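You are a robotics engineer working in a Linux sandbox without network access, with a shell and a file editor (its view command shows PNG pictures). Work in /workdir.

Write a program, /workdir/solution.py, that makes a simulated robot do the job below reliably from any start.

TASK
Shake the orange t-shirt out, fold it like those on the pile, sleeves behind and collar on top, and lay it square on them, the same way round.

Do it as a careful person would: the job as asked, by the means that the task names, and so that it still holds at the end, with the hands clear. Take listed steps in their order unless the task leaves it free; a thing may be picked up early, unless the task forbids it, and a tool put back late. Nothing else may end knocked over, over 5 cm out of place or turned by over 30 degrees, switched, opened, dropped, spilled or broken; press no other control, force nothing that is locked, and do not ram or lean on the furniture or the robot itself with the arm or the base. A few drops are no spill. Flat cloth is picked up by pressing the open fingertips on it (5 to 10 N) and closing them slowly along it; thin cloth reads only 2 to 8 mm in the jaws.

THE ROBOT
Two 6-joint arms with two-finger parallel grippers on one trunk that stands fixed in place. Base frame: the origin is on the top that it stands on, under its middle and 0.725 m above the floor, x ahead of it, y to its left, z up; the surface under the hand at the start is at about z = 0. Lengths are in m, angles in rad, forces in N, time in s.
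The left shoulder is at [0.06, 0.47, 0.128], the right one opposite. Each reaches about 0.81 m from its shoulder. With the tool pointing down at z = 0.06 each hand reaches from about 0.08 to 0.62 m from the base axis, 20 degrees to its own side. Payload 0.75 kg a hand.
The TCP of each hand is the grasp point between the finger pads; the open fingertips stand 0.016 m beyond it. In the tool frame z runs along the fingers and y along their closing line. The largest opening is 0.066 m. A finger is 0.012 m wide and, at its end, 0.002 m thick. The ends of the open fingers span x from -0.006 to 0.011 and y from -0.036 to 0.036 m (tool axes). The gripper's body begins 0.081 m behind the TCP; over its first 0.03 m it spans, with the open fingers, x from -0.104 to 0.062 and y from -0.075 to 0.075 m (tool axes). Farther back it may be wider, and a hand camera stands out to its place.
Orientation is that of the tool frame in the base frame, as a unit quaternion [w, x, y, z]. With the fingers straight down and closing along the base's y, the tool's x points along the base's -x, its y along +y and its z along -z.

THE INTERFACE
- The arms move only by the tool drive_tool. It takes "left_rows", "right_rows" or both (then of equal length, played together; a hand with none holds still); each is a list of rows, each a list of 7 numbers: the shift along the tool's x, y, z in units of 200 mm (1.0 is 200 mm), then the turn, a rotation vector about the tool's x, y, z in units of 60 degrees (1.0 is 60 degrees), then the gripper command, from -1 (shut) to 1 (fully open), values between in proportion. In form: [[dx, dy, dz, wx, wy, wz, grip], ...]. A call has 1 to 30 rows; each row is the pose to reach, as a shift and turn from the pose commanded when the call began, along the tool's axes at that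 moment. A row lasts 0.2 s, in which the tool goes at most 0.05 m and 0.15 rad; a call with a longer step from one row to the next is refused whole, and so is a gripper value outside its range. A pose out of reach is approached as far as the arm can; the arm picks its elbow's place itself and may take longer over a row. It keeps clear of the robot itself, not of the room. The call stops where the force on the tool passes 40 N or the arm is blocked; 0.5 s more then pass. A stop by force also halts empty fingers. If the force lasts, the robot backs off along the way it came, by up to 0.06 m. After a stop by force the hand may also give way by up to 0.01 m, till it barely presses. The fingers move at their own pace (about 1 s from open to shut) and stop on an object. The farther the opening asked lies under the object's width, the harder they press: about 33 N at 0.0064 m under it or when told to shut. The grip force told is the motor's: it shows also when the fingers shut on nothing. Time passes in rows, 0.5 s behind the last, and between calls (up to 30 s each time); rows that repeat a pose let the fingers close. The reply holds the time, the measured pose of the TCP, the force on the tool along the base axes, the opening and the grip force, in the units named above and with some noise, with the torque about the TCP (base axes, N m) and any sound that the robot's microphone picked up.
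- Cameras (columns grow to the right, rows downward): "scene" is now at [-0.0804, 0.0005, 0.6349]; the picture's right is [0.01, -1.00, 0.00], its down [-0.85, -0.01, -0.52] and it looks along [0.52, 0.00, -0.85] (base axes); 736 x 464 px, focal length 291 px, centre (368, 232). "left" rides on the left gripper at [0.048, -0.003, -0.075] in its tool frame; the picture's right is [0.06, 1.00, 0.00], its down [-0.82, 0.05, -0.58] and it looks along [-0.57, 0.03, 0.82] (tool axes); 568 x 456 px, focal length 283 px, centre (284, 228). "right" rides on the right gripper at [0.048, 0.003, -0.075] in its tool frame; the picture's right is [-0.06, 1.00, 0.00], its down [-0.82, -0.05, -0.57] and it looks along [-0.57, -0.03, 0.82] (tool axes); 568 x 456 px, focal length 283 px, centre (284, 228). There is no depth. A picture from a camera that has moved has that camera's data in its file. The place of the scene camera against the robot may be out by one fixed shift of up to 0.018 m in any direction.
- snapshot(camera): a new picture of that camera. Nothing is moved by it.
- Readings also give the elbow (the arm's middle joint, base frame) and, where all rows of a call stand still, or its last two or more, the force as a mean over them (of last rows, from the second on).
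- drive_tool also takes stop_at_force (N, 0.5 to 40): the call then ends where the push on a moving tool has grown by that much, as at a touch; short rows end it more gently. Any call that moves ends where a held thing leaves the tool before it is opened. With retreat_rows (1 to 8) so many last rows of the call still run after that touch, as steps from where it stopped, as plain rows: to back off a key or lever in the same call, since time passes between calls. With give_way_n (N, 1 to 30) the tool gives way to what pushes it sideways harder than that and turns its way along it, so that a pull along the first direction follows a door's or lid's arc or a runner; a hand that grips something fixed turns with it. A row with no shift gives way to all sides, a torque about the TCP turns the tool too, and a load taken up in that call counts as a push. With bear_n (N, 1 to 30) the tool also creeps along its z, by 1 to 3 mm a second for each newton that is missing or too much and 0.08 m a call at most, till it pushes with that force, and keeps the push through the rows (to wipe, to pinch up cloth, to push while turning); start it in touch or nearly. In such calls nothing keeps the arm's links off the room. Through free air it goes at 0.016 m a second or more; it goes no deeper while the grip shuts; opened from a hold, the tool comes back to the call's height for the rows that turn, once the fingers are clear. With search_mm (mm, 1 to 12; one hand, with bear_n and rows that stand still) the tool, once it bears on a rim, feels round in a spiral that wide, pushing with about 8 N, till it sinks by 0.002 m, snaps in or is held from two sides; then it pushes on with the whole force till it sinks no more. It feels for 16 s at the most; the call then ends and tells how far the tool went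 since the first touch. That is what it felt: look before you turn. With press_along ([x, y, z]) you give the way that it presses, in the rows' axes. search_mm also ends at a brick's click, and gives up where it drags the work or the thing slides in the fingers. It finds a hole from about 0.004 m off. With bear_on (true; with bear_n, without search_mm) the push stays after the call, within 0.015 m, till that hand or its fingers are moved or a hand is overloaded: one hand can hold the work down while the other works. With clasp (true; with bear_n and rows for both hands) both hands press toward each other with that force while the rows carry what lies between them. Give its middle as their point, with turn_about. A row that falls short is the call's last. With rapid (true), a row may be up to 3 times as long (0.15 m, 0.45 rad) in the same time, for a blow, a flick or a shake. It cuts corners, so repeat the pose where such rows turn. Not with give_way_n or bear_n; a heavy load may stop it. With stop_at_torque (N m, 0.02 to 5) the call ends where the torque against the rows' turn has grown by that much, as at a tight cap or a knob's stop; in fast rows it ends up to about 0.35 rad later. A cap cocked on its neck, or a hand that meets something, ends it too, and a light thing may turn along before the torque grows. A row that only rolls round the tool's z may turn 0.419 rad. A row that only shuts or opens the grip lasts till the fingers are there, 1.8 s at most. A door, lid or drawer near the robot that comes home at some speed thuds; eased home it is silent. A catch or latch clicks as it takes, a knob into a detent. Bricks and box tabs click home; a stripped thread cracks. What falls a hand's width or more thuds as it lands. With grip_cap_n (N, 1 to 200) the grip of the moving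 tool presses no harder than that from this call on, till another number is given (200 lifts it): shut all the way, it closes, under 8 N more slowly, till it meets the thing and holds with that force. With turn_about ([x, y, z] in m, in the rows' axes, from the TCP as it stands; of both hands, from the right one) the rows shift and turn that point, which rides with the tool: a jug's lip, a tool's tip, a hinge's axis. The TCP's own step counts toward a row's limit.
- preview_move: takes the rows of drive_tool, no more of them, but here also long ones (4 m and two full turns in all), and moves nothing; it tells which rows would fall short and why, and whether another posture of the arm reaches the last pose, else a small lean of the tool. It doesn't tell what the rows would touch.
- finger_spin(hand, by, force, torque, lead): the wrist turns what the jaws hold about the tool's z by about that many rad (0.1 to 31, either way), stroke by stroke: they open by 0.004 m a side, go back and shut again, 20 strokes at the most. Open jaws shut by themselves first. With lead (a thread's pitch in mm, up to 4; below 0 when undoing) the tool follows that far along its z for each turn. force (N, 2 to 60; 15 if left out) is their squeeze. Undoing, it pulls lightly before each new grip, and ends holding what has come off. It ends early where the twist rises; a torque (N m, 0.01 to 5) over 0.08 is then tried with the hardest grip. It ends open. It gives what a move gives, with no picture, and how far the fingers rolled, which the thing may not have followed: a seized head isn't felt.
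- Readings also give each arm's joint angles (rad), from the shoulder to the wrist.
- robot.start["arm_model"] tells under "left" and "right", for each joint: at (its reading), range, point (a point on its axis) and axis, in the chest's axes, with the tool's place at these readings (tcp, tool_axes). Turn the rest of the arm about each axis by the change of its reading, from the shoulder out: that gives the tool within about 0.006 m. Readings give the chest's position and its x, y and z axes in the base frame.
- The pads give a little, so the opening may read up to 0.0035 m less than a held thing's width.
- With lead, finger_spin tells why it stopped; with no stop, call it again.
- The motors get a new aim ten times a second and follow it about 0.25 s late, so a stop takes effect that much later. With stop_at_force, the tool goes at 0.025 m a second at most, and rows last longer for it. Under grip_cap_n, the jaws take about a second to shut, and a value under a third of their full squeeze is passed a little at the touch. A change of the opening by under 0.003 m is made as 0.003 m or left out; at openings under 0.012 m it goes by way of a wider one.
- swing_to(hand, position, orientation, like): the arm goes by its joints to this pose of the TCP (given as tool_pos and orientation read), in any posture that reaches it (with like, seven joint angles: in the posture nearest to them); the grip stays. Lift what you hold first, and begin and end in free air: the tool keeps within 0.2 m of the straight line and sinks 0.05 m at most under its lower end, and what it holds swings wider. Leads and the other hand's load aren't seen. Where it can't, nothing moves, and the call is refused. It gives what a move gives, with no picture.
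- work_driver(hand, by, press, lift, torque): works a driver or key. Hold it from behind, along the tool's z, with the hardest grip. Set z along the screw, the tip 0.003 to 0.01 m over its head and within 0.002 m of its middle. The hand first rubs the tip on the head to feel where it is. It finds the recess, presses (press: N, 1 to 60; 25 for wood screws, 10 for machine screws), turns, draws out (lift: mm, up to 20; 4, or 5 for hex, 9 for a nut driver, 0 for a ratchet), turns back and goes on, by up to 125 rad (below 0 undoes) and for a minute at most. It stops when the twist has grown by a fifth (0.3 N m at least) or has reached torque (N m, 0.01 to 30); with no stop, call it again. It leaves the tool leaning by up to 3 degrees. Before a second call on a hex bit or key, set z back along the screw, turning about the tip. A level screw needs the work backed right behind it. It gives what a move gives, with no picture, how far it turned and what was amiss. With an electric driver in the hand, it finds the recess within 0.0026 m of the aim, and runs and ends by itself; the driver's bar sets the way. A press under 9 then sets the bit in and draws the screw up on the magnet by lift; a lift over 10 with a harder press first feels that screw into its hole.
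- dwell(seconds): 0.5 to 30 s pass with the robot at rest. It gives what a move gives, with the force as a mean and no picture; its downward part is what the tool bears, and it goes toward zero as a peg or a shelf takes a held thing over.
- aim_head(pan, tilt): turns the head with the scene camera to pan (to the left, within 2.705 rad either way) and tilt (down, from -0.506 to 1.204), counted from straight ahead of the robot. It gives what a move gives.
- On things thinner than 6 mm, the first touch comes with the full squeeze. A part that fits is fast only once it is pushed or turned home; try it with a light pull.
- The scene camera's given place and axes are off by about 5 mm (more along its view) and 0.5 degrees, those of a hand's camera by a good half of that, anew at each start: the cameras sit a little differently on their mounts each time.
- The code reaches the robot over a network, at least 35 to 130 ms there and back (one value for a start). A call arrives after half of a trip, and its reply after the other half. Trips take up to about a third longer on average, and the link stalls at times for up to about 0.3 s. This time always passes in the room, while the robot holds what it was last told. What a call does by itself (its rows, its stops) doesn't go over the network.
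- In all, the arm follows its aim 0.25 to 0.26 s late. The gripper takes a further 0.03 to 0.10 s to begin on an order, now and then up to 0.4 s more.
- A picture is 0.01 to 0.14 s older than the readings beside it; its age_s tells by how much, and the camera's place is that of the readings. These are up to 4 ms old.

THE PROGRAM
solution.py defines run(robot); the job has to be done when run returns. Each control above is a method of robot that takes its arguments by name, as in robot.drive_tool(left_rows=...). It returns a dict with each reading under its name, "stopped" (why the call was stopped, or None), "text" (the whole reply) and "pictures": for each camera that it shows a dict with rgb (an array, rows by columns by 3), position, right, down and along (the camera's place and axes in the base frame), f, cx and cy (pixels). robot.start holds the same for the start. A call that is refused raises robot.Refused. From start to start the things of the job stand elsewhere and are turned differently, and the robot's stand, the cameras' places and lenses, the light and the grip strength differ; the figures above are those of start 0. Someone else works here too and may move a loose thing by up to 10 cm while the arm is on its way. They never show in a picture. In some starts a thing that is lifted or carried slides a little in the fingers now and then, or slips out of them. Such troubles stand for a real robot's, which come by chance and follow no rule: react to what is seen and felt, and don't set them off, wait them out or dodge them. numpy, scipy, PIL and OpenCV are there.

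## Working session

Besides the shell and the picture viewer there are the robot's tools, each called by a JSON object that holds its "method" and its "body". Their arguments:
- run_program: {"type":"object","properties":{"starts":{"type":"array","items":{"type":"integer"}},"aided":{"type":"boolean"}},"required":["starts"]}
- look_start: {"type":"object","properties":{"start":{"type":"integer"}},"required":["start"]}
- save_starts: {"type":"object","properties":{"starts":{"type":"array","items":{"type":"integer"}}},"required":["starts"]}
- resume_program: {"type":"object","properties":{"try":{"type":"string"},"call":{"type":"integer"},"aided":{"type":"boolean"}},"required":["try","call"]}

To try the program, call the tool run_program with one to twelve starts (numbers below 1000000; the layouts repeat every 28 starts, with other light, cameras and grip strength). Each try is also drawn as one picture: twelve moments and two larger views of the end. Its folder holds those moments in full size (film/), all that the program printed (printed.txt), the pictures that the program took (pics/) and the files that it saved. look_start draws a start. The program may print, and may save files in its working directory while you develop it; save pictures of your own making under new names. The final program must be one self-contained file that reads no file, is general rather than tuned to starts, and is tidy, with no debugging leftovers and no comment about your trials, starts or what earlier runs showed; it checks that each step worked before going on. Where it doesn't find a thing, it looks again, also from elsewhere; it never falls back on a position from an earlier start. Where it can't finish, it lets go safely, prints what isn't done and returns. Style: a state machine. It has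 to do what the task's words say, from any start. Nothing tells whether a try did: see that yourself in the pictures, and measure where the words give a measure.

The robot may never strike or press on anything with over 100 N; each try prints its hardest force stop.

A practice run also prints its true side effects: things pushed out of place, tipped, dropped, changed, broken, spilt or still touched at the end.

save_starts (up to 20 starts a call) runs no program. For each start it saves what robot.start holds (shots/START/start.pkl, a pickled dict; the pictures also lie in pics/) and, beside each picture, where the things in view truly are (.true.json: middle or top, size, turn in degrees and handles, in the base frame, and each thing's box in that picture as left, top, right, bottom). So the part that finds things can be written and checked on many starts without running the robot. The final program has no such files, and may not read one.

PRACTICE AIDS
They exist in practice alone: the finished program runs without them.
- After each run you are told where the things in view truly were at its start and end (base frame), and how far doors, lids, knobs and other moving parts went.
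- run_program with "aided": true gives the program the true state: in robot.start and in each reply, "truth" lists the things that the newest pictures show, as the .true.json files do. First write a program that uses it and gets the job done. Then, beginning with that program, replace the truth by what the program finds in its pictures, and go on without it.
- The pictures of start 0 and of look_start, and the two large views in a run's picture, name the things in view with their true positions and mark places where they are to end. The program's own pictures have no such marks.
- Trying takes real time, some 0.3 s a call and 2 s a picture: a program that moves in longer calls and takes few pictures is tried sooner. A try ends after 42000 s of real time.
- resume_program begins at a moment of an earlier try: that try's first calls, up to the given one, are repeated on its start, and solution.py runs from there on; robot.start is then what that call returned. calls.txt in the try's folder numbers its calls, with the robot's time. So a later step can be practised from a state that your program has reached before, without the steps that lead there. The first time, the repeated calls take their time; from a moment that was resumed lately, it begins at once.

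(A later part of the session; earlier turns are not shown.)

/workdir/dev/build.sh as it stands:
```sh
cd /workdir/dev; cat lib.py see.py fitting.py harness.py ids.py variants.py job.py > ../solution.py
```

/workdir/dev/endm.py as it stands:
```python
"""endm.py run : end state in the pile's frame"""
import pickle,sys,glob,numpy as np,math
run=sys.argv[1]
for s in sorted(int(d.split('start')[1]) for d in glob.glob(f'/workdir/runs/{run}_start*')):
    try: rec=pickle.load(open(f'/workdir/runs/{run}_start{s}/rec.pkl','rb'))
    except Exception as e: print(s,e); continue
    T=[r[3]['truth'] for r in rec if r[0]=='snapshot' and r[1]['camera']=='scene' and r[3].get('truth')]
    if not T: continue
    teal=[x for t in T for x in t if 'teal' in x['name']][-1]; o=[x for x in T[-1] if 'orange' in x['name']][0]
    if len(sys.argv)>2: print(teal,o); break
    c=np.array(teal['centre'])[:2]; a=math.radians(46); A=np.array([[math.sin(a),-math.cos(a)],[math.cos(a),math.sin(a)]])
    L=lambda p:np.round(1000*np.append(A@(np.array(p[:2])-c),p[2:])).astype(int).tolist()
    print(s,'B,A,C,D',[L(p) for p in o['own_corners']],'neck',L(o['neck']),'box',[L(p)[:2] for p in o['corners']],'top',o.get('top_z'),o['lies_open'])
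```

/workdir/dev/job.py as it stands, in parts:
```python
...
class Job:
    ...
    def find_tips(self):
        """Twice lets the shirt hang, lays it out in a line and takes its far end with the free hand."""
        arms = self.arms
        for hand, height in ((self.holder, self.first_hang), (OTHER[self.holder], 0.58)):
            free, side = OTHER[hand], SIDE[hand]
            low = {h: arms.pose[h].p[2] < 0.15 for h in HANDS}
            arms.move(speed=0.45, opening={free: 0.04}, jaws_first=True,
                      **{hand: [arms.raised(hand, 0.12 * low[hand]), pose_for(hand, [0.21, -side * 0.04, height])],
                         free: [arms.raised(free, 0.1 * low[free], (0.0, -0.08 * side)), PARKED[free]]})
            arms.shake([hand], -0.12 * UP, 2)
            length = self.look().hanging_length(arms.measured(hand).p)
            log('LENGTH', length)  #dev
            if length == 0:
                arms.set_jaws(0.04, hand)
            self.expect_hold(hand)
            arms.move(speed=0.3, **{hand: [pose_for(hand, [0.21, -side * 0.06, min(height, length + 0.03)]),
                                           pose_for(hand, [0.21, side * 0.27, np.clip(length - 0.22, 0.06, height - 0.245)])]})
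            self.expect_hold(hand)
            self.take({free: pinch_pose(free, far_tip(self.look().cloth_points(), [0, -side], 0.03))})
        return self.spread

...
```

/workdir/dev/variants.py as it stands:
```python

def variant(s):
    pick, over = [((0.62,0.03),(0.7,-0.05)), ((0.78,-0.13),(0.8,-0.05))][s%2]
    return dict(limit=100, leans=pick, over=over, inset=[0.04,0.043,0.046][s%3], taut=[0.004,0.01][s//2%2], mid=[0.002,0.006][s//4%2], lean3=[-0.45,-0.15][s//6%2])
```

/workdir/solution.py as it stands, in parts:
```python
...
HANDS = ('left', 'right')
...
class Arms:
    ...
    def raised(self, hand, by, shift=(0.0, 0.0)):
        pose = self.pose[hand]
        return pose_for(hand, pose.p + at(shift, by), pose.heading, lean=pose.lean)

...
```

```bash
cd /workdir/dev; python3 - <<'EOF'
s=open('job.py').read()
s=s.replace("""            low = {h: arms.pose[h].p[2] < 0.15 for h in HANDS}
""","""            low = {h: arms.pose[h].p[2] < 0.15 for h in HANDS}
            aside = (0.0, -0.08 * side * (abs(arms.pose[free].p[1]) < 0.35))
""").replace("arms.raised(free, 0.1 * low[free], (0.0, -0.08 * side))","arms.raised(free, 0.1 * low[free], aside)")
open('job.py','w').write(s)
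EOF
sh build.sh
echo BACK; BACK=1 python3 dry.py 0; echo COLLAR; COLLAR=1 python3 dry.py 0; echo OFF; OFF=1 python3 dry.py 0 6; echo W; W=1.0 python3 dry.py 0
for f in take_hem lay_by_diagonal take_shoulder fold_sides take_strip drape inspect; do echo FAIL $f; LIMIT=1000 FAIL=$f python3 dry.py 1 | grep -v "call \(4\|12\) "; done
```

```text
BACK
===== 0
  call 4 {'right wall': 0.016} {'left': [0.15, 0.13, 0.13], 'right': [0.2, -0.4, 0.24]}
  call 12 {'hands': 0.018} {'right': [0.17, 0.12, 0.08]}
The shirt is shaken out, folded and laid on the pile.
       end 103
COLLAR
===== 0
  call 4 {'right wall': 0.016} {'left': [0.15, 0.13, 0.13], 'right': [0.2, -0.4, 0.24]}
  call 12 {'hands': 0.018} {'right': [0.17, 0.12, 0.08]}
The shirt is shaken out, folded and laid on the pile.
       end 141
OFF
===== 0
  call 4 {'right wall': 0.016} {'left': [0.15, 0.13, 0.13], 'right': [0.2, -0.4, 0.24]}
  call 12 {'hands': 0.018} {'right': [0.17, 0.12, 0.08]}
The shirt is shaken out, folded and laid on the pile.
       end 103
===== 6
  call 4 {'right wall': -0.006} {'left': [0.15, 0.13, 0.13], 'right': [0.2, -0.4, 0.24]}
  call 12 {'hands': 0.018} {'right': [0.17, 0.12, 0.09]}
  call 68 {'right wall': 0.016} {'left': [0.31, -0.15, 0.27], 'right': [0.39, -0.23, 0.27]}
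  call 70 {'right wall': 0.017} {'left': [0.36, -0.1, 0.2], 'right': [0.44, -0.17, 0.2]}
  call 71 {'right wall': 0.02} {'left': [0.42, -0.04, 0.12], 'right': [0.49, -0.11, 0.13]}
The shirt is shaken out, folded and laid on the pile.
       end 103
W
===== 0
  call 4 {'right wall': 0.016} {'left': [0.15, 0.13, 0.13], 'right': [0.2, -0.4, 0.24]}
  call 12 {'hands': 0.018} {'right': [0.17, 0.12, 0.08]}
fold_sides: the sides are not folded evenly; once more
fold_sides: the sides are not folded evenly; once more
  call 80 {'right wall': 0.018} {'left': [0.34, -0.18, 0.26], 'right': [0.42, -0.27, 0.27]}
  call 82 {'right wall': 0.018} {'left': [0.39, -0.13, 0.2], 'right': [0.47, -0.22, 0.2]}
The shirt is shaken out, folded and laid on the pile.
       end 123
FAIL take_hem
===== 1
The shirt is shaken out, folded and laid on the pile.
       end 103
FAIL lay_by_diagonal
===== 1
lay_by_diagonal: the collar does not lie flat; once more
The shirt is shaken out, folded and laid on the pile.
       end 114
FAIL take_shoulder
===== 1
take_shoulder: no shoulder lies flat
TROUBLE no shoulder lies flat
  call 59 {'hands': 0.018} {'right': [0.17, 0.12, 0.09]}
The shirt is shaken out, folded and laid on the pile.
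       end 169
FAIL fold_sides
===== 1
fold_sides: the cloth is not where its outline says
TROUBLE the cloth is not where its outline says
The shirt is shaken out, folded and laid on the pile.
       end 185
FAIL take_strip
===== 1
take_strip: the cloth is not where its outline says
TROUBLE the cloth is not where its outline says
  call 74 {'hands': 0.018} {'right': [0.17, 0.12, 0.09]}
The shirt is shaken out, folded and laid on the pile.
       end 189
FAIL drape
===== 1
drape: the shirt does not lie square on the pile; once more
  call 75 {'right wall': 0.011} {'left': [0.36, -0.14, 0.27], 'right': [0.44, -0.2, 0.27]}
  call 76 {'right wall': 0.014} {'left': [0.41, -0.09, 0.2], 'right': [0.48, -0.15, 0.2]}
The shirt is shaken out, folded and laid on the pile.
       end 111
FAIL inspect
===== 1
inspect: the shirt does not lie neatly on the pile
TROUBLE the shirt does not lie neatly on the pile
The shirt is shaken out, folded and laid on the pile.
       end 208
```

{"method": "run_program", "body": {"starts": [0,1,2,3,4,5,6,7,8,9,10,11], "aided": true}}

```text
start 0: the program ran to its end; ended at 158 s after 83 calls; force stops 0; side effects: none; picture: runs/019_start0/film.png
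truly, at the start (base frame, m): orange t-shirt middle [0.147, 0.124, 0.03], its own corners (two of the hem, then the upper outer ends) [[0.174, 0.148, 0.002], [0.219, 0.11, 0.002], [0.197, 0.145, 0.023], [0.129, 0.094, 0.001]], the middle of its top edge [0.184, 0.062, 0.003], 21% lying open
truly, at the end (base frame, m): orange t-shirt middle [0.488, -0.125, 0.055], its own corners (two of the hem, then the upper outer ends) [[0.472, -0.228, 0.047], [0.386, -0.155, 0.052], [0.409, -0.162, 0.053], [0.446, -0.147, 0.046]], the middle of its top edge [0.421, -0.222, 0.043], 30% lying open; folded teal t-shirt middle [0.48, -0.131, 0.031], turned 136.0 degrees; folded blue t-shirt middle [0.484, -0.132, 0.01], turned 134.0 degrees
fold_sides: the sides are not folded evenly; once more
The shirt is shaken out, folded and laid on the pile.

start 1: the program ran to its end; ended at 119 s after 69 calls; force stops 0; side effects: none; picture: runs/019_start1/film.png
truly, at the start (base frame, m): orange t-shirt middle [0.129, 0.221, 0.03], its own corners (two of the hem, then the upper outer ends) [[0.161, 0.238, 0.002], [0.197, 0.191, 0.002], [0.182, 0.231, 0.023], [0.105, 0.196, 0.001]], the middle of its top edge [0.152, 0.152, 0.003], 21% lying open
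truly, at the end (base frame, m): orange t-shirt middle [0.211, -0.048, 0.007], its own corners (two of the hem, then the upper outer ends) [[0.33, 0.133, 0.002], [0.275, 0.173, 0.009], [0.22, -0.171, 0.009], [0.122, -0.118, 0.001]], the middle of its top edge [0.131, -0.229, 0.002], 52% lying open
fold_sides: the sides are not folded evenly; once more
take_strip: no room for the hand
Not done: the shirt does not lie neatly folded on the pile.

start 2: the program ran to its end; ended at 174 s after 97 calls; force stops 0; side effects: none; picture: runs/019_start2/film.png
truly, at the start (base frame, m): orange t-shirt middle [0.116, 0.174, 0.03], its own corners (two of the hem, then the upper outer ends) [[0.144, 0.197, 0.002], [0.188, 0.158, 0.002], [0.166, 0.194, 0.023], [0.097, 0.145, 0.001]], the middle of its top edge [0.151, 0.112, 0.003], 21% lying open
truly, at the end (base frame, m): orange t-shirt middle [0.483, -0.122, 0.057], its own corners (two of the hem, then the upper outer ends) [[0.434, -0.2, 0.056], [0.399, -0.114, 0.06], [0.439, -0.17, 0.056], [0.436, -0.147, 0.047]], the middle of its top edge [0.429, -0.219, 0.044], 28% lying open; folded teal t-shirt middle [0.48, -0.131, 0.031], turned 136.0 degrees; folded blue t-shirt middle [0.484, -0.132, 0.01], turned 134.0 degrees
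lay_by_diagonal: the collar does not lie flat; once more
fold_sides: the sides are not folded evenly; once more
drape: the shirt does not lie square on the pile; once more
The shirt is shaken out, folded and laid on the pile.

start 3: the program ran to its end; ended at 150 s after 77 calls; force stops 0; side effects: none; picture: runs/019_start3/film.png
truly, at the start (base frame, m): orange t-shirt middle [0.11, 0.153, 0.03], its own corners (two of the hem, then the upper outer ends) [[0.143, 0.17, 0.002], [0.178, 0.123, 0.002], [0.164, 0.162, 0.023], [0.087, 0.129, 0.001]], the middle of its top edge [0.132, 0.085, 0.003], 21% lying open
truly, at the end (base frame, m): orange t-shirt middle [0.488, -0.122, 0.056], its own corners (two of the hem, then the upper outer ends) [[0.454, -0.199, 0.046], [0.384, -0.155, 0.047], [0.449, -0.181, 0.052], [0.438, -0.134, 0.058]], the middle of its top edge [0.431, -0.21, 0.043], 29% lying open; folded teal t-shirt middle [0.48, -0.131, 0.031], turned 136.0 degrees; folded blue t-shirt middle [0.484, -0.132, 0.01], turned 134.0 degrees
The shirt is shaken out, folded and laid on the pile.

start 4: the program ran to its end; ended at 109 s after 66 calls; force stops 0; side effects: guest tee is still touched; picture: runs/019_start4/film.png
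truly, at the start (base frame, m): orange t-shirt middle [0.207, 0.193, 0.03], its own corners (two of the hem, then the upper outer ends) [[0.237, 0.215, 0.002], [0.278, 0.173, 0.002], [0.259, 0.21, 0.023], [0.187, 0.165, 0.001]], the middle of its top edge [0.239, 0.129, 0.003], 21% lying open
truly, at the end (base frame, m): orange t-shirt middle [0.316, -0.013, 0.025], its own corners (two of the hem, then the upper outer ends) [[0.317, 0.055, 0.002], [0.469, 0.144, 0.029], [0.153, 0.153, 0.001], [0.323, -0.253, 0.092]], the middle of its top edge [0.197, -0.068, 0.019], 58% lying open; folded teal t-shirt middle [0.48, -0.131, 0.031], turned 136.0 degrees; folded blue t-shirt middle [0.484, -0.132, 0.01], turned 134.0 degrees
lay_by_diagonal: the collar does not lie flat; once more
lay_by_diagonal: the collar does not lie flat; once more
lay_by_diagonal: the collar does not lie flat
Not done: the shirt does not lie neatly folded on the pile.

start 5: the program ran to its end; ended at 147 s after 77 calls; force stops 0; side effects: none; picture: runs/019_start5/film.png
truly, at the start (base frame, m): orange t-shirt middle [0.163, 0.157, 0.03], its own corners (two of the hem, then the upper outer ends) [[0.197, 0.17, 0.002], [0.227, 0.119, 0.002], [0.218, 0.16, 0.023], [0.137, 0.135, 0.001]], the middle of its top edge [0.178, 0.086, 0.003], 21% lying open
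truly, at the end (base frame, m): orange t-shirt middle [0.493, -0.054, 0.056], its own corners (two of the hem, then the upper outer ends) [[0.455, -0.15, 0.046], [0.373, -0.086, 0.052], [0.454, -0.11, 0.062], [0.465, -0.086, 0.062]], the middle of its top edge [0.433, -0.129, 0.043], 28% lying open; folded teal t-shirt middle [0.48, -0.06, 0.031], turned 136.0 degrees; folded blue t-shirt middle [0.484, -0.061, 0.01], turned 134.0 degrees
The shirt is shaken out, folded and laid on the pile.

start 6: the program ran to its end; ended at 135 s after 72 calls; force stops 0; side effects: none; picture: runs/019_start6/film.png
truly, at the start (base frame, m): orange t-shirt middle [0.111, 0.254, 0.03], its own corners (two of the hem, then the upper outer ends) [[0.145, 0.269, 0.002], [0.178, 0.22, 0.002], [0.166, 0.26, 0.023], [0.087, 0.231, 0.001]], the middle of its top edge [0.13, 0.184, 0.003], 21% lying open
truly, at the end (base frame, m): orange t-shirt middle [0.453, -0.095, 0.054], its own corners (two of the hem, then the upper outer ends) [[0.43, -0.193, 0.049], [0.343, -0.143, 0.05], [0.432, -0.16, 0.063], [0.424, -0.136, 0.054]], the middle of its top edge [0.382, -0.17, 0.046], 28% lying open; folded teal t-shirt middle [0.445, -0.095, 0.031], turned 136.0 degrees; folded blue t-shirt middle [0.448, -0.097, 0.01], turned 134.0 degrees
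The shirt is shaken out, folded and laid on the pile.

start 7: the program ran to its end; ended at 150 s after 75 calls; force stops 0; side effects: none; picture: runs/019_start7/film.png
truly, at the start (base frame, m): orange t-shirt middle [0.164, 0.262, 0.03], its own corners (two of the hem, then the upper outer ends) [[0.201, 0.265, 0.002], [0.215, 0.208, 0.002], [0.217, 0.249, 0.023], [0.133, 0.248, 0.001]], the middle of its top edge [0.158, 0.19, 0.003], 21% lying open
truly, at the end (base frame, m): orange t-shirt middle [0.208, -0.032, 0.007], its own corners (two of the hem, then the upper outer ends) [[0.359, 0.155, 0.002], [0.272, 0.15, 0.001], [0.128, -0.176, 0.002], [0.13, -0.023, 0.001]], the middle of its top edge [0.192, -0.245, 0.01], 50% lying open
fold_sides: the sides are not folded evenly; once more
fold_sides: the sides are not folded evenly; once more
take_strip: the sides are not folded in
Not done: the shirt does not lie neatly folded on the pile.

start 8: the program ran to its end; ended at 169 s after 87 calls; force stops 0; side effects: none; picture: runs/019_start8/film.png
truly, at the start (base frame, m): orange t-shirt middle [0.129, 0.133, 0.03], its own corners (two of the hem, then the upper outer ends) [[0.165, 0.135, 0.002], [0.178, 0.077, 0.002], [0.181, 0.119, 0.023], [0.097, 0.12, 0.001]], the middle of its top edge [0.121, 0.061, 0.003], 21% lying open
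truly, at the end (base frame, m): orange t-shirt middle [0.498, -0.133, 0.057], its own corners (two of the hem, then the upper outer ends) [[0.475, -0.238, 0.047], [0.395, -0.159, 0.046], [0.469, -0.177, 0.071], [0.472, -0.123, 0.062]], the middle of its top edge [0.43, -0.226, 0.043], 28% lying open; folded teal t-shirt middle [0.48, -0.131, 0.031], turned 136.0 degrees; folded blue t-shirt middle [0.484, -0.132, 0.01], turned 134.0 degrees
fold_sides: the sides are not folded evenly; once more
The shirt is shaken out, folded and laid on the pile.

start 9: the program ran to its end; ended at 164 s after 89 calls; force stops 0; side effects: none; picture: runs/019_start9/film.png
truly, at the start (base frame, m): orange t-shirt middle [0.126, 0.233, 0.03], its own corners (two of the hem, then the upper outer ends) [[0.163, 0.235, 0.002], [0.175, 0.178, 0.002], [0.179, 0.219, 0.023], [0.094, 0.221, 0.001]], the middle of its top edge [0.118, 0.162, 0.003], 21% lying open
truly, at the end (base frame, m): orange t-shirt middle [0.478, -0.119, 0.055], its own corners (two of the hem, then the upper outer ends) [[0.437, -0.219, 0.052], [0.353, -0.148, 0.049], [0.471, -0.172, 0.057], [0.438, -0.124, 0.06]], the middle of its top edge [0.412, -0.196, 0.043], 27% lying open; folded teal t-shirt middle [0.48, -0.131, 0.031], turned 136.0 degrees; folded blue t-shirt middle [0.484, -0.132, 0.01], turned 134.0 degrees
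fold_sides: the sides are not folded evenly; once more
drape: the shirt does not lie square on the pile; once more
The shirt is shaken out, folded and laid on the pile.

start 10: the program ran to its end; ended at 119 s after 66 calls; force stops 0; side effects: guest tee is still touched; picture: runs/019_start10/film.png
truly, at the start (base frame, m): orange t-shirt middle [0.136, 0.215, 0.03], its own corners (two of the hem, then the upper outer ends) [[0.168, 0.232, 0.002], [0.203, 0.185, 0.002], [0.19, 0.225, 0.023], [0.112, 0.19, 0.001]], the middle of its top edge [0.158, 0.147, 0.003], 21% lying open
truly, at the end (base frame, m): orange t-shirt middle [0.315, -0.025, 0.032], its own corners (two of the hem, then the upper outer ends) [[0.311, 0.044, 0.002], [0.48, 0.121, 0.031], [0.126, 0.124, 0.007], [0.334, -0.233, 0.101]], the middle of its top edge [0.268, -0.032, 0.01], 49% lying open; folded teal t-shirt middle [0.48, -0.06, 0.031], turned 136.0 degrees; folded blue t-shirt middle [0.484, -0.061, 0.01], turned 134.0 degrees
lay_by_diagonal: the collar does not lie flat; once more
lay_by_diagonal: the collar does not lie flat; once more
lay_by_diagonal: the collar does not lie flat
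Not done: the shirt does not lie neatly folded on the pile.

start 11: the program ran to its end; ended at 190 s after 91 calls; force stops 0; side effects: none; picture: runs/019_start11/film.png
truly, at the start (base frame, m): orange t-shirt middle [0.133, 0.211, 0.03], its own corners (two of the hem, then the upper outer ends) [[0.163, 0.232, 0.002], [0.204, 0.19, 0.002], [0.185, 0.227, 0.023], [0.113, 0.184, 0.001]], the middle of its top edge [0.164, 0.146, 0.003], 21% lying open
truly, at the end (base frame, m): orange t-shirt middle [0.212, -0.062, 0.01], its own corners (two of the hem, then the upper outer ends) [[0.279, 0.115, 0.002], [0.293, 0.142, 0.002], [0.212, -0.179, 0.012], [0.136, -0.106, 0.004]], the middle of its top edge [0.133, -0.222, 0.002], 49% lying open
find_tips: the left hand holds nothing
fold_sides: the sides are not folded evenly; once more
take_strip: no room for the hand
Not done: the shirt does not lie neatly folded on the pile.
```

```bash
cd /workdir/dev; for s in 0 1 2 3 4 5 6 7 8 9 10 11; do echo "== $s"; grep -E "^(VARIANT|SPREAD|HEM|YOKE|SHOULDER|HELD|AGAIN|STRIP|THIN|PACKET|TROUBLE|GAPS)" ../runs/019_start$s/log.txt | cut -c1-220; done; python3 endm.py 019
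```

```text
== 0
VARIANT {'limit': 100, 'leans': (0.62, 0.03), 'over': (0.7, -0.05), 'inset': 0.04, 'taut': 0.004, 'mid': 0.002, 'lean3': -0.45}
SPREAD 0.199 0.145
HEM 0.957 197.383 [0.332 0.307]
YOKE 0.977
SHOULDER 1.0 222.559 [ 0.189 -0.112] True
HELD [0.187 0.185 0.185 0.183 0.182 0.18  0.178 0.175 0.172] [0.002 0.024] 1.4 [0.184 0.19 ]
AGAIN the sides are not folded evenly
HELD [0.168 0.169 0.169 0.169 0.168 0.168 0.166 0.164 0.163] [-0.005  0.002] 0.64 [0.182 0.178]
STRIP [ 0.206 -0.025] 60.205 [0.173 0.172 0.172 0.173 0.175 0.175 0.172 0.171 0.17 ] 0.434 0.002 neck 0.019 creases 0.8
PACKET [-0.11   0.112 -0.117  0.115] w 0.222 neck 0.027 pile 0.193 0.218
PACKET [-0.108  0.114 -0.113  0.126] w 0.222 neck 0.033 pile 0.193 0.218
== 1
VARIANT {'limit': 100, 'leans': (0.78, -0.13), 'over': (0.8, -0.05), 'inset': 0.043, 'taut': 0.004, 'mid': 0.002, 'lean3': -0.45}
SPREAD 0.145 0.107
HEM 0.957 204.815 [0.313 0.327]
YOKE 1.0
SHOULDER 1.0 210.65 [ 0.165 -0.112] True
HELD [0.163 0.163 0.164 0.165 0.165 0.165 0.165 0.166 0.166] [-0.001 -0.008] 0.8 [0.184 0.19 ]
AGAIN the sides are not folded evenly
HELD [0.167 0.167 0.167 0.167 0.167 0.167 0.166 0.166 0.166] [-0.002 -0.002] 0.72 [0.185 0.197]
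STRIP [ 0.223 -0.034] 64.865 [0.177 0.178 0.178 0.18  0.179 0.18  0.178 0.179 0.18 ] 0.435 0.002 neck 0.002 creases 0.28
GAPS [0.345 0.27  0.196 0.125 0.063 0.004]
TROUBLE no room for the hand
== 2
VARIANT {'limit': 100, 'leans': (0.62, 0.03), 'over': (0.7, -0.05), 'inset': 0.046, 'taut': 0.01, 'mid': 0.002, 'lean3': -0.45}
SPREAD 0.171 0.115
HEM 0.957 204.145 [0.316 0.311]
YOKE 0.773
AGAIN the collar does not lie flat
YOKE 0.841
SHOULDER 1.0 220.469 [ 0.199 -0.144] True
HELD [0.176 0.175 0.176 0.175 0.173 0.174 0.172 0.171 0.171] [0.002 0.009] 0.0 [0.184 0.19 ]
AGAIN the sides are not folded evenly
HELD [0.17  0.169 0.17  0.169 0.168 0.167 0.166 0.165 0.165] [-0.004  0.003] 0.0 [0.183 0.183]
STRIP [ 0.217 -0.025] 63.541 [0.176 0.178 0.177 0.18  0.18  0.179 0.179 0.178 0.179] 0.435 0.002 neck 0.013 creases 0.24
PACKET [-0.097  0.109 -0.104  0.109] w 0.206 neck 0.051 pile 0.193 0.215
AGAIN the shirt does not lie square on the pile
PACKET [-0.102  0.097 -0.109  0.103] w 0.199 neck 0.03 pile 0.193 0.215
PACKET [-0.102  0.097 -0.109  0.114] w 0.199 neck 0.028 pile 0.193 0.215
== 3
VARIANT {'limit': 100, 'leans': (0.78, -0.13), 'over': (0.8, -0.05), 'inset': 0.04, 'taut': 0.01, 'mid': 0.002, 'lean3': -0.45}
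SPREAD 0.169 0.135
HEM 1.0 203.17 [0.319 0.322]
YOKE 1.0
SHOULDER 1.0 208.91 [ 0.159 -0.12 ] True
HELD [0.168 0.168 0.168 0.167 0.166 0.164 0.164 0.164 0.164] [-0.006  0.001] 0.28 [0.184 0.19 ]
STRIP [ 0.221 -0.031] 64.508 [0.176 0.178 0.176 0.178 0.174 0.172 0.17  0.169 0.169] 0.434 0.002 neck -0.003 creases 0.64
PACKET [-0.101  0.101 -0.11   0.108] w 0.202 neck 0.021 pile 0.194 0.218
PACKET [-0.095  0.101 -0.103  0.119] w 0.197 neck 0.025 pile 0.194 0.218
== 4
VARIANT {'limit': 100, 'leans': (0.62, 0.03), 'over': (0.7, -0.05), 'inset': 0.043, 'taut': 0.004, 'mid': 0.006, 'lean3': -0.45}
SPREAD 0.133 0.101
HEM 0.935 200.05 [0.301 0.305]
YOKE 0.75
AGAIN the collar does not lie flat
YOKE 0.773
AGAIN the collar does not lie flat
YOKE 0.727
TROUBLE the collar does not lie flat
== 5
VARIANT {'limit': 100, 'leans': (0.78, -0.13), 'over': (0.8, -0.05), 'inset': 0.046, 'taut': 0.004, 'mid': 0.006, 'lean3': -0.45}
SPREAD 0.139 0.105
HEM 1.0 199.315 [0.31  0.317]
YOKE 0.932
SHOULDER 1.0 210.908 [ 0.17  -0.115] True
HELD [0.174 0.172 0.17  0.169 0.169 0.169 0.168 0.167 0.165] [-0.004  0.006] 0.16 [0.184 0.19 ]
STRIP [ 0.215 -0.03 ] 63.502 [0.177 0.18  0.177 0.177 0.177 0.177 0.175 0.174 0.17 ] 0.433 0.002 neck 0.012 creases 0.16
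PACKET [-0.105  0.102 -0.104  0.102] w 0.207 neck 0.011 pile 0.19 0.216
PACKET [-0.094  0.109 -0.091  0.118] w 0.203 neck 0.022 pile 0.19 0.216
== 6
VARIANT {'limit': 100, 'leans': (0.62, 0.03), 'over': (0.7, -0.05), 'inset': 0.04, 'taut': 0.01, 'mid': 0.006, 'lean3': -0.15}
SPREAD 0.259 0.269
HEM 1.0 205.261 [0.305 0.321]
YOKE 0.886
SHOULDER 0.977 202.575 [ 0.156 -0.116] True
HELD [0.169 0.169 0.169 0.169 0.168 0.168 0.167 0.167 0.166] [-0.002  0.001] 0.0 [0.184 0.19 ]
STRIP [ 0.22 -0.04] 65.973 [0.172 0.174 0.174 0.175 0.175 0.176 0.176 0.175 0.173] 0.432 0.001 neck 0.002 creases 1.32
PACKET [-0.093  0.103 -0.11   0.105] w 0.197 neck 0.011 pile 0.192 0.216
PACKET [-0.089  0.105 -0.105  0.12 ] w 0.194 neck 0.018 pile 0.192 0.216
== 7
VARIANT {'limit': 100, 'leans': (0.78, -0.13), 'over': (0.8, -0.05), 'inset': 0.043, 'taut': 0.01, 'mid': 0.006, 'lean3': -0.15}
SPREAD 0.125 0.083
HEM 1.0 198.08 [0.314 0.295]
YOKE 0.818
SHOULDER 0.818 217.46 [ 0.174 -0.069] True
HELD [0.103 0.179 0.163 0.157 0.158 0.157 0.157 0.157 0.158] [ 0.    -0.034] 0.52 [0.184 0.19 ]
AGAIN the sides are not folded evenly
HELD [0.177 0.185 0.159 0.159 0.16  0.159 0.16  0.16  0.159] [-0.018  0.012] 0.48 [0.184 0.202]
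AGAIN the sides are not folded evenly
HELD [0.109 0.184 0.165 0.161 0.163 0.162 0.164 0.163 0.165] [ 0.007 -0.031] 0.04 [0.196 0.192]
STRIP [ 0.219 -0.017] 61.211 [0.165 0.163 0.101 0.185 0.167 0.17  0.173 0.174 0.176] 0.435 0.01 neck -0.009 creases 3.0
TROUBLE the sides are not folded in
== 8
VARIANT {'limit': 100, 'leans': (0.62, 0.03), 'over': (0.7, -0.05), 'inset': 0.046, 'taut': 0.004, 'mid': 0.002, 'lean3': -0.15}
SPREAD 0.135 0.097
HEM 1.0 200.56 [0.285 0.29 ]
YOKE 0.841
SHOULDER 0.977 227.07 [ 0.197 -0.125] True
HELD [0.176 0.175 0.176 0.174 0.174 0.172 0.173 0.17  0.167] [-0.001  0.01 ] 0.08 [0.184 0.19 ]
AGAIN the sides are not folded evenly
HELD [0.163 0.166 0.165 0.166 0.165 0.166 0.165 0.165 0.163] [-0.003 -0.005] 0.0 [0.185 0.182]
STRIP [ 0.217 -0.026] 62.471 [0.171 0.17  0.169 0.169 0.171 0.172 0.174 0.172 0.173] 0.429 0.009 neck 0.009 creases 0.64
THIN ['left']
PACKET [-0.082  0.112 -0.113  0.107] w 0.194 neck 0.034 pile 0.193 0.216
PACKET [-0.079  0.112 -0.11   0.12 ] w 0.191 neck 0.037 pile 0.193 0.216
== 9
VARIANT {'limit': 100, 'leans': (0.78, -0.13), 'over': (0.8, -0.05), 'inset': 0.04, 'taut': 0.004, 'mid': 0.002, 'lean3': -0.15}
SPREAD 0.129 0.081
HEM 1.0 200.259 [0.285 0.313]
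YOKE 1.0
SHOULDER 1.0 219.646 [ 0.183 -0.113] True
HELD [0.175 0.176 0.176 0.176 0.174 0.174 0.172 0.172 0.173] [0.003 0.008] 0.16 [0.184 0.19 ]
AGAIN the sides are not folded evenly
HELD [0.176 0.176 0.176 0.176 0.176 0.176 0.175 0.174 0.173] [0.005 0.008] 0.48 [0.181 0.184]
STRIP [ 0.218 -0.034] 63.07 [0.185 0.182 0.18  0.178 0.177 0.176 0.175 0.174 0.174] 0.43 0.009 neck -0.009 creases 0.08
PACKET [-0.091  0.12  -0.105  0.103] w 0.211 neck 0.024 pile 0.196 0.216
AGAIN the shirt does not lie square on the pile
PACKET [-0.114  0.097 -0.11   0.101] w 0.211 neck 0.002 pile 0.196 0.216
PACKET [-0.114  0.093 -0.108  0.112] w 0.206 neck 0.002 pile 0.196 0.216
== 10
VARIANT {'limit': 100, 'leans': (0.62, 0.03), 'over': (0.7, -0.05), 'inset': 0.043, 'taut': 0.01, 'mid': 0.002, 'lean3': -0.15}
SPREAD 0.207 0.151
HEM 1.0 195.397 [0.314 0.273]
YOKE 0.727
AGAIN the collar does not lie flat
YOKE 0.682
AGAIN the collar does not lie flat
YOKE 0.659
TROUBLE the collar does not lie flat
== 11
VARIANT {'limit': 100, 'leans': (0.78, -0.13), 'over': (0.8, -0.05), 'inset': 0.046, 'taut': 0.01, 'mid': 0.002, 'lean3': -0.15}
TROUBLE the left hand holds nothing
SPREAD 0.241 0.187
HEM 1.0 200.262 [0.314 0.303]
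YOKE 0.977
SHOULDER 0.955 215.906 [ 0.174 -0.112] True
HELD [0.172 0.171 0.17  0.17  0.17  0.168 0.163 0.158 0.153] [-0.015  0.013] 1.24 [0.184 0.19 ]
AGAIN the sides are not folded evenly
HELD [0.168 0.168 0.168 0.17  0.171 0.172 0.167 0.162 0.159] [-0.006  0.004] 1.88 [0.196 0.18 ]
STRIP [ 0.223 -0.035] 65.527 [0.175 0.177 0.177 0.18  0.18  0.179 0.17  0.165 0.159] 0.421 0.006 neck -0.006 creases 2.64
GAPS [0.345 0.269 0.195 0.124 0.064 0.002]
TROUBLE no room for the hand
0 B,A,C,D [[62, -75, 47], [-51, -83, 52], [-30, -72, 53], [-13, -35, 46]] neck [21, -106, 43] box [[-74, 113], [-103, -80], [73, -97], [92, 111]] top 0.091 0.3
1 B,A,C,D [[-242, 35, 2], [-309, 25, 9], [-110, -260, 9], [-217, -290, 1]] neck [-134, -364, 2] box [[-363, 13], [-219, -382], [-64, -324], [-188, 59]] top 0.027 0.52
2 B,A,C,D [[15, -82, 56], [-70, -44, 60], [-2, -57, 56], [-21, -42, 47]] neck [24, -99, 44] box [[-99, 100], [-83, -94], [93, -91], [79, 108]] top 0.085 0.28
3 B,A,C,D [[29, -67, 46], [-52, -84, 47], [12, -58, 52], [-28, -31, 58]] neck [20, -91, 43] box [[-94, 107], [-107, -85], [98, -89], [74, 118]] top 0.079 0.29
4 B,A,C,D [[-246, 21, 2], [-199, 190, 28], [-433, -23, 1], [-28, -197, 92]] neck [-247, -151, 19] box [[-439, -11], [-292, -186], [-28, -197], [-187, 201]] top 0.106 0.58
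5 B,A,C,D [[45, -82, 46], [-59, -93, 52], [16, -54, 62], [7, -29, 62]] neck [14, -82, 43] box [[-109, -72], [89, -91], [102, 112], [-75, 110]] top 0.083 0.28
6 B,A,C,D [[57, -81, 49], [-40, -105, 50], [36, -56, 63], [13, -44, 54]] neck [7, -98, 46] box [[-88, 92], [-91, -91], [107, -76], [85, 117]] top 0.073 0.28
7 B,A,C,D [[-236, 71, 2], [-296, 7, 1], [-173, -328, 2], [-277, -217, 1]] neck [-79, -333, 10] box [[-357, 8], [-239, -371], [-79, -333], [-185, 77]] top 0.024 0.5
8 B,A,C,D [[71, -80, 47], [-42, -79, 46], [24, -41, 71], [-11, 0, 62]] neck [30, -103, 43] box [[-68, 104], [-93, -82], [106, -100], [100, 110]] top 0.083 0.28
9 B,A,C,D [[30, -93, 52], [-80, -100, 49], [22, -36, 57], [-35, -24, 60]] neck [-4, -94, 43] box [[-94, 104], [-109, -94], [90, -84], [80, 108]] top 0.076 0.27
10 B,A,C,D [[-194, -43, 2], [-126, 130, 31], [-382, -114, 7], [15, -226, 101]] neck [-172, -127, 10] box [[-386, -103], [-309, -188], [18, -232], [-127, 133]] top 0.114 0.49
11 B,A,C,D [[-266, -14, 2], [-275, 15, 2], [-110, -272, 12], [-215, -272, 4]] neck [-137, -358, 2] box [[-356, 11], [-222, -382], [-67, -336], [-217, 53]] top 0.034 0.49
```

```bash
cd /workdir/dev; RES=0.0009 COLS=4 python3 fr.py 019 last pile 0,2,3,5,6,8,9
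```

```text
(no output)
```

View /workdir/dev/o.png

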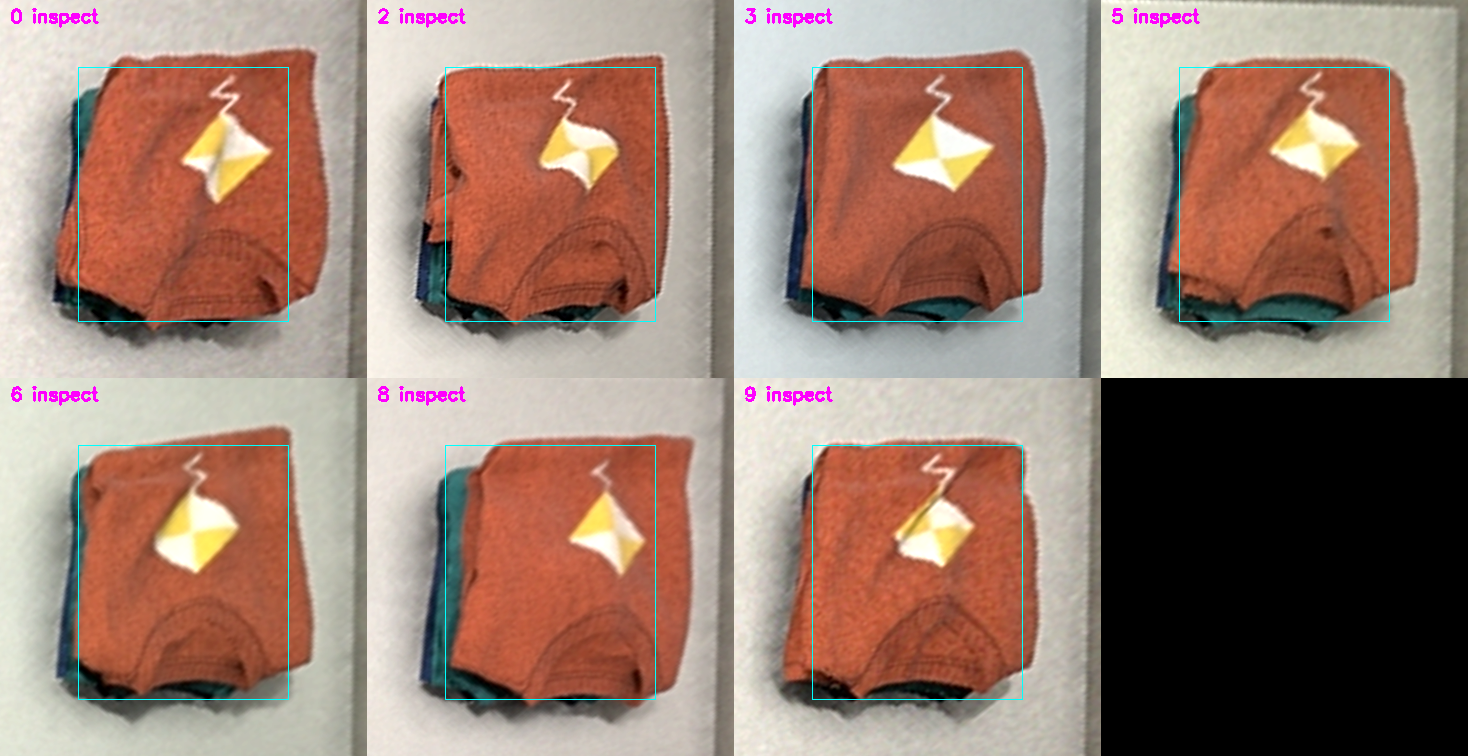

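```bash
cd /workdir/dev; for s in 0 2 3 5 6 8 9; do echo "== $s"; grep -E "^(PILE|AT|STRIP|CAM)" ../runs/019_start$s/log.txt | cut -c1-200;  grep -E "^PINCH" ../runs/019_start$s/log.txt | tail -2; done; cat hang.py; python3 hang.py 019
```

```text
== 0
CAM [ 0.007 -0.002  0.001]
PILE [ 0.482 -0.134] 44.0
STRIP [ 0.206 -0.025] 60.205 [0.173 0.172 0.172 0.173 0.175 0.175 0.172 0.171 0.17 ] 0.434 0.002 neck 0.019 creases 0.8
AT [-0.045 -0.064  0.184] [ 0.049 -0.069  0.179] 0.096
AT [-0.046  0.02   0.114] [0.049 0.019 0.111] 0.096
AT [-0.047  0.089  0.067] [0.048 0.086 0.059] 0.096
PINCH left [0.159 0.004 0.025] [0.158 0.003 0.024] 0.007
PINCH right [ 0.247 -0.047  0.028] [ 0.246 -0.046  0.02 ] 0.007
== 2
CAM [0.004 0.006 0.002]
PILE [ 0.481 -0.127] 45.0
STRIP [ 0.217 -0.025] 63.541 [0.176 0.178 0.177 0.18  0.18  0.179 0.179 0.178 0.179] 0.435 0.002 neck 0.013 creases 0.24
AT [-0.045 -0.064  0.184] [ 0.046 -0.069  0.182] 0.097
AT [-0.044  0.02   0.106] [0.045 0.018 0.11 ] 0.097
AT [-0.044  0.089  0.075] [0.046 0.088 0.064] 0.097
AT [-0.043 -0.066  0.19 ] [ 0.048 -0.07   0.186] 0.097
AT [-0.039  0.019  0.114] [0.048 0.018 0.111] 0.097
AT [-0.042  0.084  0.065] [0.045 0.086 0.059] 0.097
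PINCH left [ 0.17  -0.     0.025] [ 0.171 -0.002  0.02 ] 0.007
PINCH right [ 0.257 -0.043  0.028] [ 0.254 -0.043  0.022] 0.007
== 3
CAM [ 0.01   0.003 -0.   ]
PILE [ 0.483 -0.128] 45.0
STRIP [ 0.221 -0.031] 64.508 [0.176 0.178 0.176 0.178 0.174 0.172 0.17  0.169 0.169] 0.434 0.002 neck -0.003 creases 0.64
AT [-0.051 -0.062  0.18 ] [ 0.051 -0.066  0.178] 0.104
AT [-0.048  0.021  0.106] [0.05  0.018 0.111] 0.104
AT [-0.05   0.089  0.076] [0.048 0.088 0.061] 0.104
PINCH left [ 0.169 -0.004  0.023] [ 0.169 -0.005  0.021] 0.007
PINCH right [ 0.262 -0.048  0.028] [ 0.259 -0.048  0.019] 0.008
== 5
CAM [ 0.004 -0.     0.004]
PILE [ 0.48  -0.063] 42.5
STRIP [ 0.215 -0.03 ] 63.502 [0.177 0.18  0.177 0.177 0.177 0.177 0.175 0.174 0.17 ] 0.433 0.002 neck 0.012 creases 0.16
AT [-0.043 -0.062  0.173] [ 0.047 -0.068  0.18 ] 0.089
AT [-0.043  0.019  0.127] [0.045 0.017 0.109] 0.089
AT [-0.046  0.086  0.064] [0.046 0.09  0.059] 0.089
PINCH left [ 0.169 -0.001  0.023] [ 0.171 -0.002  0.024] 0.006
PINCH right [ 0.254 -0.043  0.028] [ 0.252 -0.042  0.022] 0.007
== 6
CAM [-0.    -0.012  0.005]
PILE [ 0.447 -0.092] 45.0
STRIP [ 0.22 -0.04] 65.973 [0.172 0.174 0.174 0.175 0.175 0.176 0.176 0.175 0.173] 0.432 0.001 neck 0.002 creases 1.32
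AT [-0.051 -0.064  0.187] [ 0.055 -0.069  0.186] 0.105
AT [-0.053  0.022  0.1  ] [0.054 0.019 0.11 ] 0.105
AT [-0.055  0.086  0.068] [0.055 0.085 0.061] 0.105
PINCH left [ 0.17  -0.012  0.025] [ 0.172 -0.012  0.024] 0.007
PINCH right [ 0.266 -0.055  0.028] [ 0.264 -0.052  0.022] 0.008
== 8
CAM [-0.    -0.001  0.007]
PILE [ 0.481 -0.133] 44.0
STRIP [ 0.217 -0.026] 62.471 [0.171 0.17  0.169 0.169 0.171 0.172 0.174 0.172 0.173] 0.429 0.009 neck 0.009 creases 0.64
AT [-0.049 -0.062  0.185] [ 0.049 -0.067  0.18 ] 0.095
AT [-0.047  0.02   0.119] [0.05 0.02 0.11] 0.095
AT [-0.049  0.089  0.061] [0.05  0.088 0.06 ] 0.095
PINCH left [0.164 0.004 0.025] [0.166 0.004 0.02 ] 0.006
PINCH right [ 0.254 -0.042  0.028] [ 0.25  -0.04   0.017] 0.005
== 9
CAM [ 0.003  0.006 -0.002]
PILE [ 0.483 -0.132] 45.0
STRIP [ 0.218 -0.034] 63.07 [0.185 0.182 0.18  0.178 0.177 0.176 0.175 0.174 0.174] 0.43 0.009 neck -0.009 creases 0.08
AT [-0.052 -0.065  0.184] [ 0.051 -0.068  0.179] 0.101
AT [-0.051  0.023  0.103] [0.049 0.019 0.11 ] 0.101
AT [-0.051  0.087  0.065] [0.051 0.088 0.062] 0.101
AT [-0.045 -0.067  0.194] [ 0.051 -0.071  0.183] 0.101
AT [-0.045  0.022  0.1  ] [0.05  0.02  0.111] 0.101
AT [-0.042  0.083  0.072] [0.049 0.088 0.061] 0.101
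PINCH left [ 0.166 -0.005  0.023] [ 0.168 -0.003  0.022] 0.007
PINCH right [ 0.261 -0.053  0.028] [ 0.258 -0.053  0.021] 0.007
import pickle,numpy as np,math,sys,glob
exec(open('/workdir/dev/lib.py').read())
run=sys.argv[1]
for s in sorted(int(d.split('start')[1]) for d in glob.glob(f'/workdir/runs/{run}_start*')):
    rec=pickle.load(open(f'/workdir/runs/{run}_start{s}/rec.pkl','rb')); txt=open(f'/workdir/runs/{run}_start{s}/log.txt').read()
    if 'hangP' not in txt: continue
    last={}
    for r in rec:
        last.update({a:b for a,b in r[3].items() if a!='truth'}); r[3].update(last)
    k=max(i for i,r in enumerate(rec) if 'bear_n' in r[1]); print('==',s)
    k0=max(i for i,r in enumerate(rec[:k]) if r[0]=='snapshot')
    for i,r in list(enumerate(rec))[k0:]:
        if r[0]!='snapshot' or r[1]['camera']!='scene': continue
        q=rec[k][3] if i==k0 else r[3]
        if q['left_width']>.015: continue
        P={h:Pose.of(q[h+'_tool_pos'],Rotation.from_quat(np.roll(q[h+'_orientation'],-1)),0) for h in HANDS}
        T={h:q.p+TIP*q.rotation().apply(UP) for h,q in P.items()}; c=(T['left']+T['right'])/2
        a=math.radians(64 if c[0]<.3 else 46); A=np.array([[math.sin(a),-math.cos(a),0],[math.cos(a),math.sin(a),0],[0,0,1]])
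        o=[x for x in (r[3].get('truth') or []) if 'orange' in x['name']][0]; l=lambda p:(1e3*A@(np.array(p)-(c[0],c[1],0))).round().astype(int).tolist()
        print('  z',round(c[2]*1e3),'R-L',(1e3*A@(T['right']-T['left'])).round().astype(int).tolist(),'neck',l(o['neck']),'B,A',*map(l,o['own_corners'][:2]),'C,D',*map(l,o['own_corners'][2:]),'top',o['top_z'])
== 0
  z 7 R-L [90, -4, -7] neck [5, -216, 2] B,A [35, 204, 2] [-19, 206, 2] C,D [1, -146, 14] [-53, -108, 1] top 0.028
  z 278 R-L [90, -13, 8] neck [23, -9, 79] B,A [40, 2, 98] [-57, 19, 90] C,D [-27, 5, 107] [-17, 25, 141] top 0.306
  z 250 R-L [91, -7, 15] neck [51, -6, 52] B,A [58, 14, 69] [-9, 25, 56] C,D [-1, 3, 76] [5, 23, 109] top 0.28
  z 63 R-L [95, -5, -9] neck [10, -196, 44] B,A [54, -163, 47] [-58, -166, 55] C,D [-40, -159, 54] [-21, -124, 46] top 0.09
== 2
  z 6 R-L [83, -1, -1] neck [12, -215, 3] B,A [29, 204, 2] [-44, 211, 2] C,D [42, -136, 7] [-26, -104, 1] top 0.035
  z 279 R-L [90, -8, 6] neck [31, -12, 86] B,A [32, 15, 90] [-65, 19, 93] C,D [20, -10, 136] [6, 21, 135] top 0.303
  z 249 R-L [90, 0, 11] neck [57, 8, 60] B,A [45, 33, 63] [-9, 3, 56] C,D [37, 6, 107] [18, 37, 108] top 0.277
  z 69 R-L [89, 2, -11] neck [44, -179, 44] B,A [37, -161, 54] [-60, -166, 55] C,D [23, -136, 64] [-2, -109, 55] top 0.09
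  z 62 R-L [87, -2, -6] neck [26, -184, 46] B,A [17, -166, 56] [-67, -127, 61] C,D [0, -141, 58] [-18, -127, 48] top 0.085
== 3
  z 7 R-L [91, 2, -6] neck [0, -214, 2] B,A [7, 193, 2] [-31, 209, 2] C,D [57, -125, 8] [-56, -137, 1] top 0.023
  z 277 R-L [94, -7, 11] neck [40, -26, 89] B,A [47, 2, 95] [-39, 22, 78] C,D [29, -8, 121] [-10, 16, 139] top 0.306
  z 253 R-L [98, -1, 14] neck [59, 10, 67] B,A [49, 25, 71] [-16, 29, 50] C,D [41, 14, 102] [-4, 14, 109] top 0.281
  z 68 R-L [99, 0, -15] neck [17, -188, 43] B,A [29, -157, 46] [-52, -174, 48] C,D [12, -148, 52] [-28, -122, 58] top 0.082
== 5
  z 10 R-L [81, 0, -8] neck [13, -217, 2] B,A [33, 201, 2] [-15, 195, 1] C,D [43, -142, 11] [-16, -101, 1] top 0.028
  z 277 R-L [89, -7, 8] neck [18, -18, 83] B,A [51, 12, 91] [-47, 4, 78] C,D [22, -11, 123] [14, 25, 136] top 0.3
  z 251 R-L [95, -9, 16] neck [29, -4, 62] B,A [43, 17, 69] [-32, 2, 49] C,D [28, -1, 99] [19, 33, 116] top 0.278
  z 62 R-L [92, 2, -5] neck [1, -180, 43] B,A [38, -166, 46] [-66, -176, 51] C,D [5, -145, 61] [4, -116, 60] top 0.081
== 6
  z 8 R-L [90, 5, -6] neck [8, -222, 2] B,A [19, 195, 2] [-30, 197, 1] C,D [59, -137, 7] [-17, -107, 1] top 0.027
  z 280 R-L [100, -5, 2] neck [-12, -25, 88] B,A [39, -4, 98] [-45, 4, 79] C,D [22, -18, 129] [3, 21, 137] top 0.301
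  z 246 R-L [106, -2, 4] neck [-1, -28, 54] B,A [49, 11, 65] [-26, -3, 44] C,D [33, -17, 102] [11, 23, 103] top 0.269
  z 64 R-L [110, 0, -7] neck [4, -189, 48] B,A [57, -168, 48] [-41, -191, 50] C,D [35, -146, 64] [14, -131, 54] top 0.085
== 8
  z 4 R-L [85, -2, -6] neck [10, -214, 2] B,A [54, 210, 2] [-26, 199, 1] C,D [26, -133, 11] [-61, -93, 1] top 0.029
  z 280 R-L [91, -5, 6] neck [27, -36, 85] B,A [48, -9, 100] [-45, 5, 90] C,D [25, -29, 151] [6, 43, 149] top 0.309
  z 249 R-L [95, -4, 17] neck [43, -27, 55] B,A [63, 5, 70] [-21, 17, 57] C,D [35, -24, 120] [14, 47, 118] top 0.282
  z 61 R-L [99, -3, -1] neck [21, -193, 43] B,A [64, -165, 47] [-47, -164, 46] C,D [18, -126, 71] [-16, -85, 62] top 0.09
== 9
  z 8 R-L [93, -5, -5] neck [-12, -213, 2] B,A [23, 191, 2] [-35, 209, 2] C,D [41, -137, 5] [-47, -117, 8] top 0.023
  z 276 R-L [99, -4, 12] neck [11, 1, 89] B,A [39, 10, 95] [-51, 3, 75] C,D [40, -3, 155] [-14, 23, 149] top 0.302
  z 248 R-L [97, 1, 21] neck [14, 29, 68] B,A [37, 25, 69] [-8, 17, 43] C,D [37, 8, 130] [-13, 41, 125] top 0.277
  z 63 R-L [102, 2, -3] neck [12, -179, 43] B,A [43, -170, 51] [-55, -187, 52] C,D [41, -118, 59] [-19, -110, 58] top 0.082
  z 67 R-L [91, 2, -12] neck [0, -181, 43] B,A [34, -177, 51] [-74, -183, 49] C,D [27, -122, 57] [-30, -109, 60] top 0.087
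```

```bash
cd /workdir/dev; RES=0.002 COLS=5 BOX="(-0.05,0.6),(-0.36,0.3)" python3 sh.py 019 lay_by_diagonal 0,1,2,3,4,5,6,7,8,9,10,11
```

```text
(no output)
```

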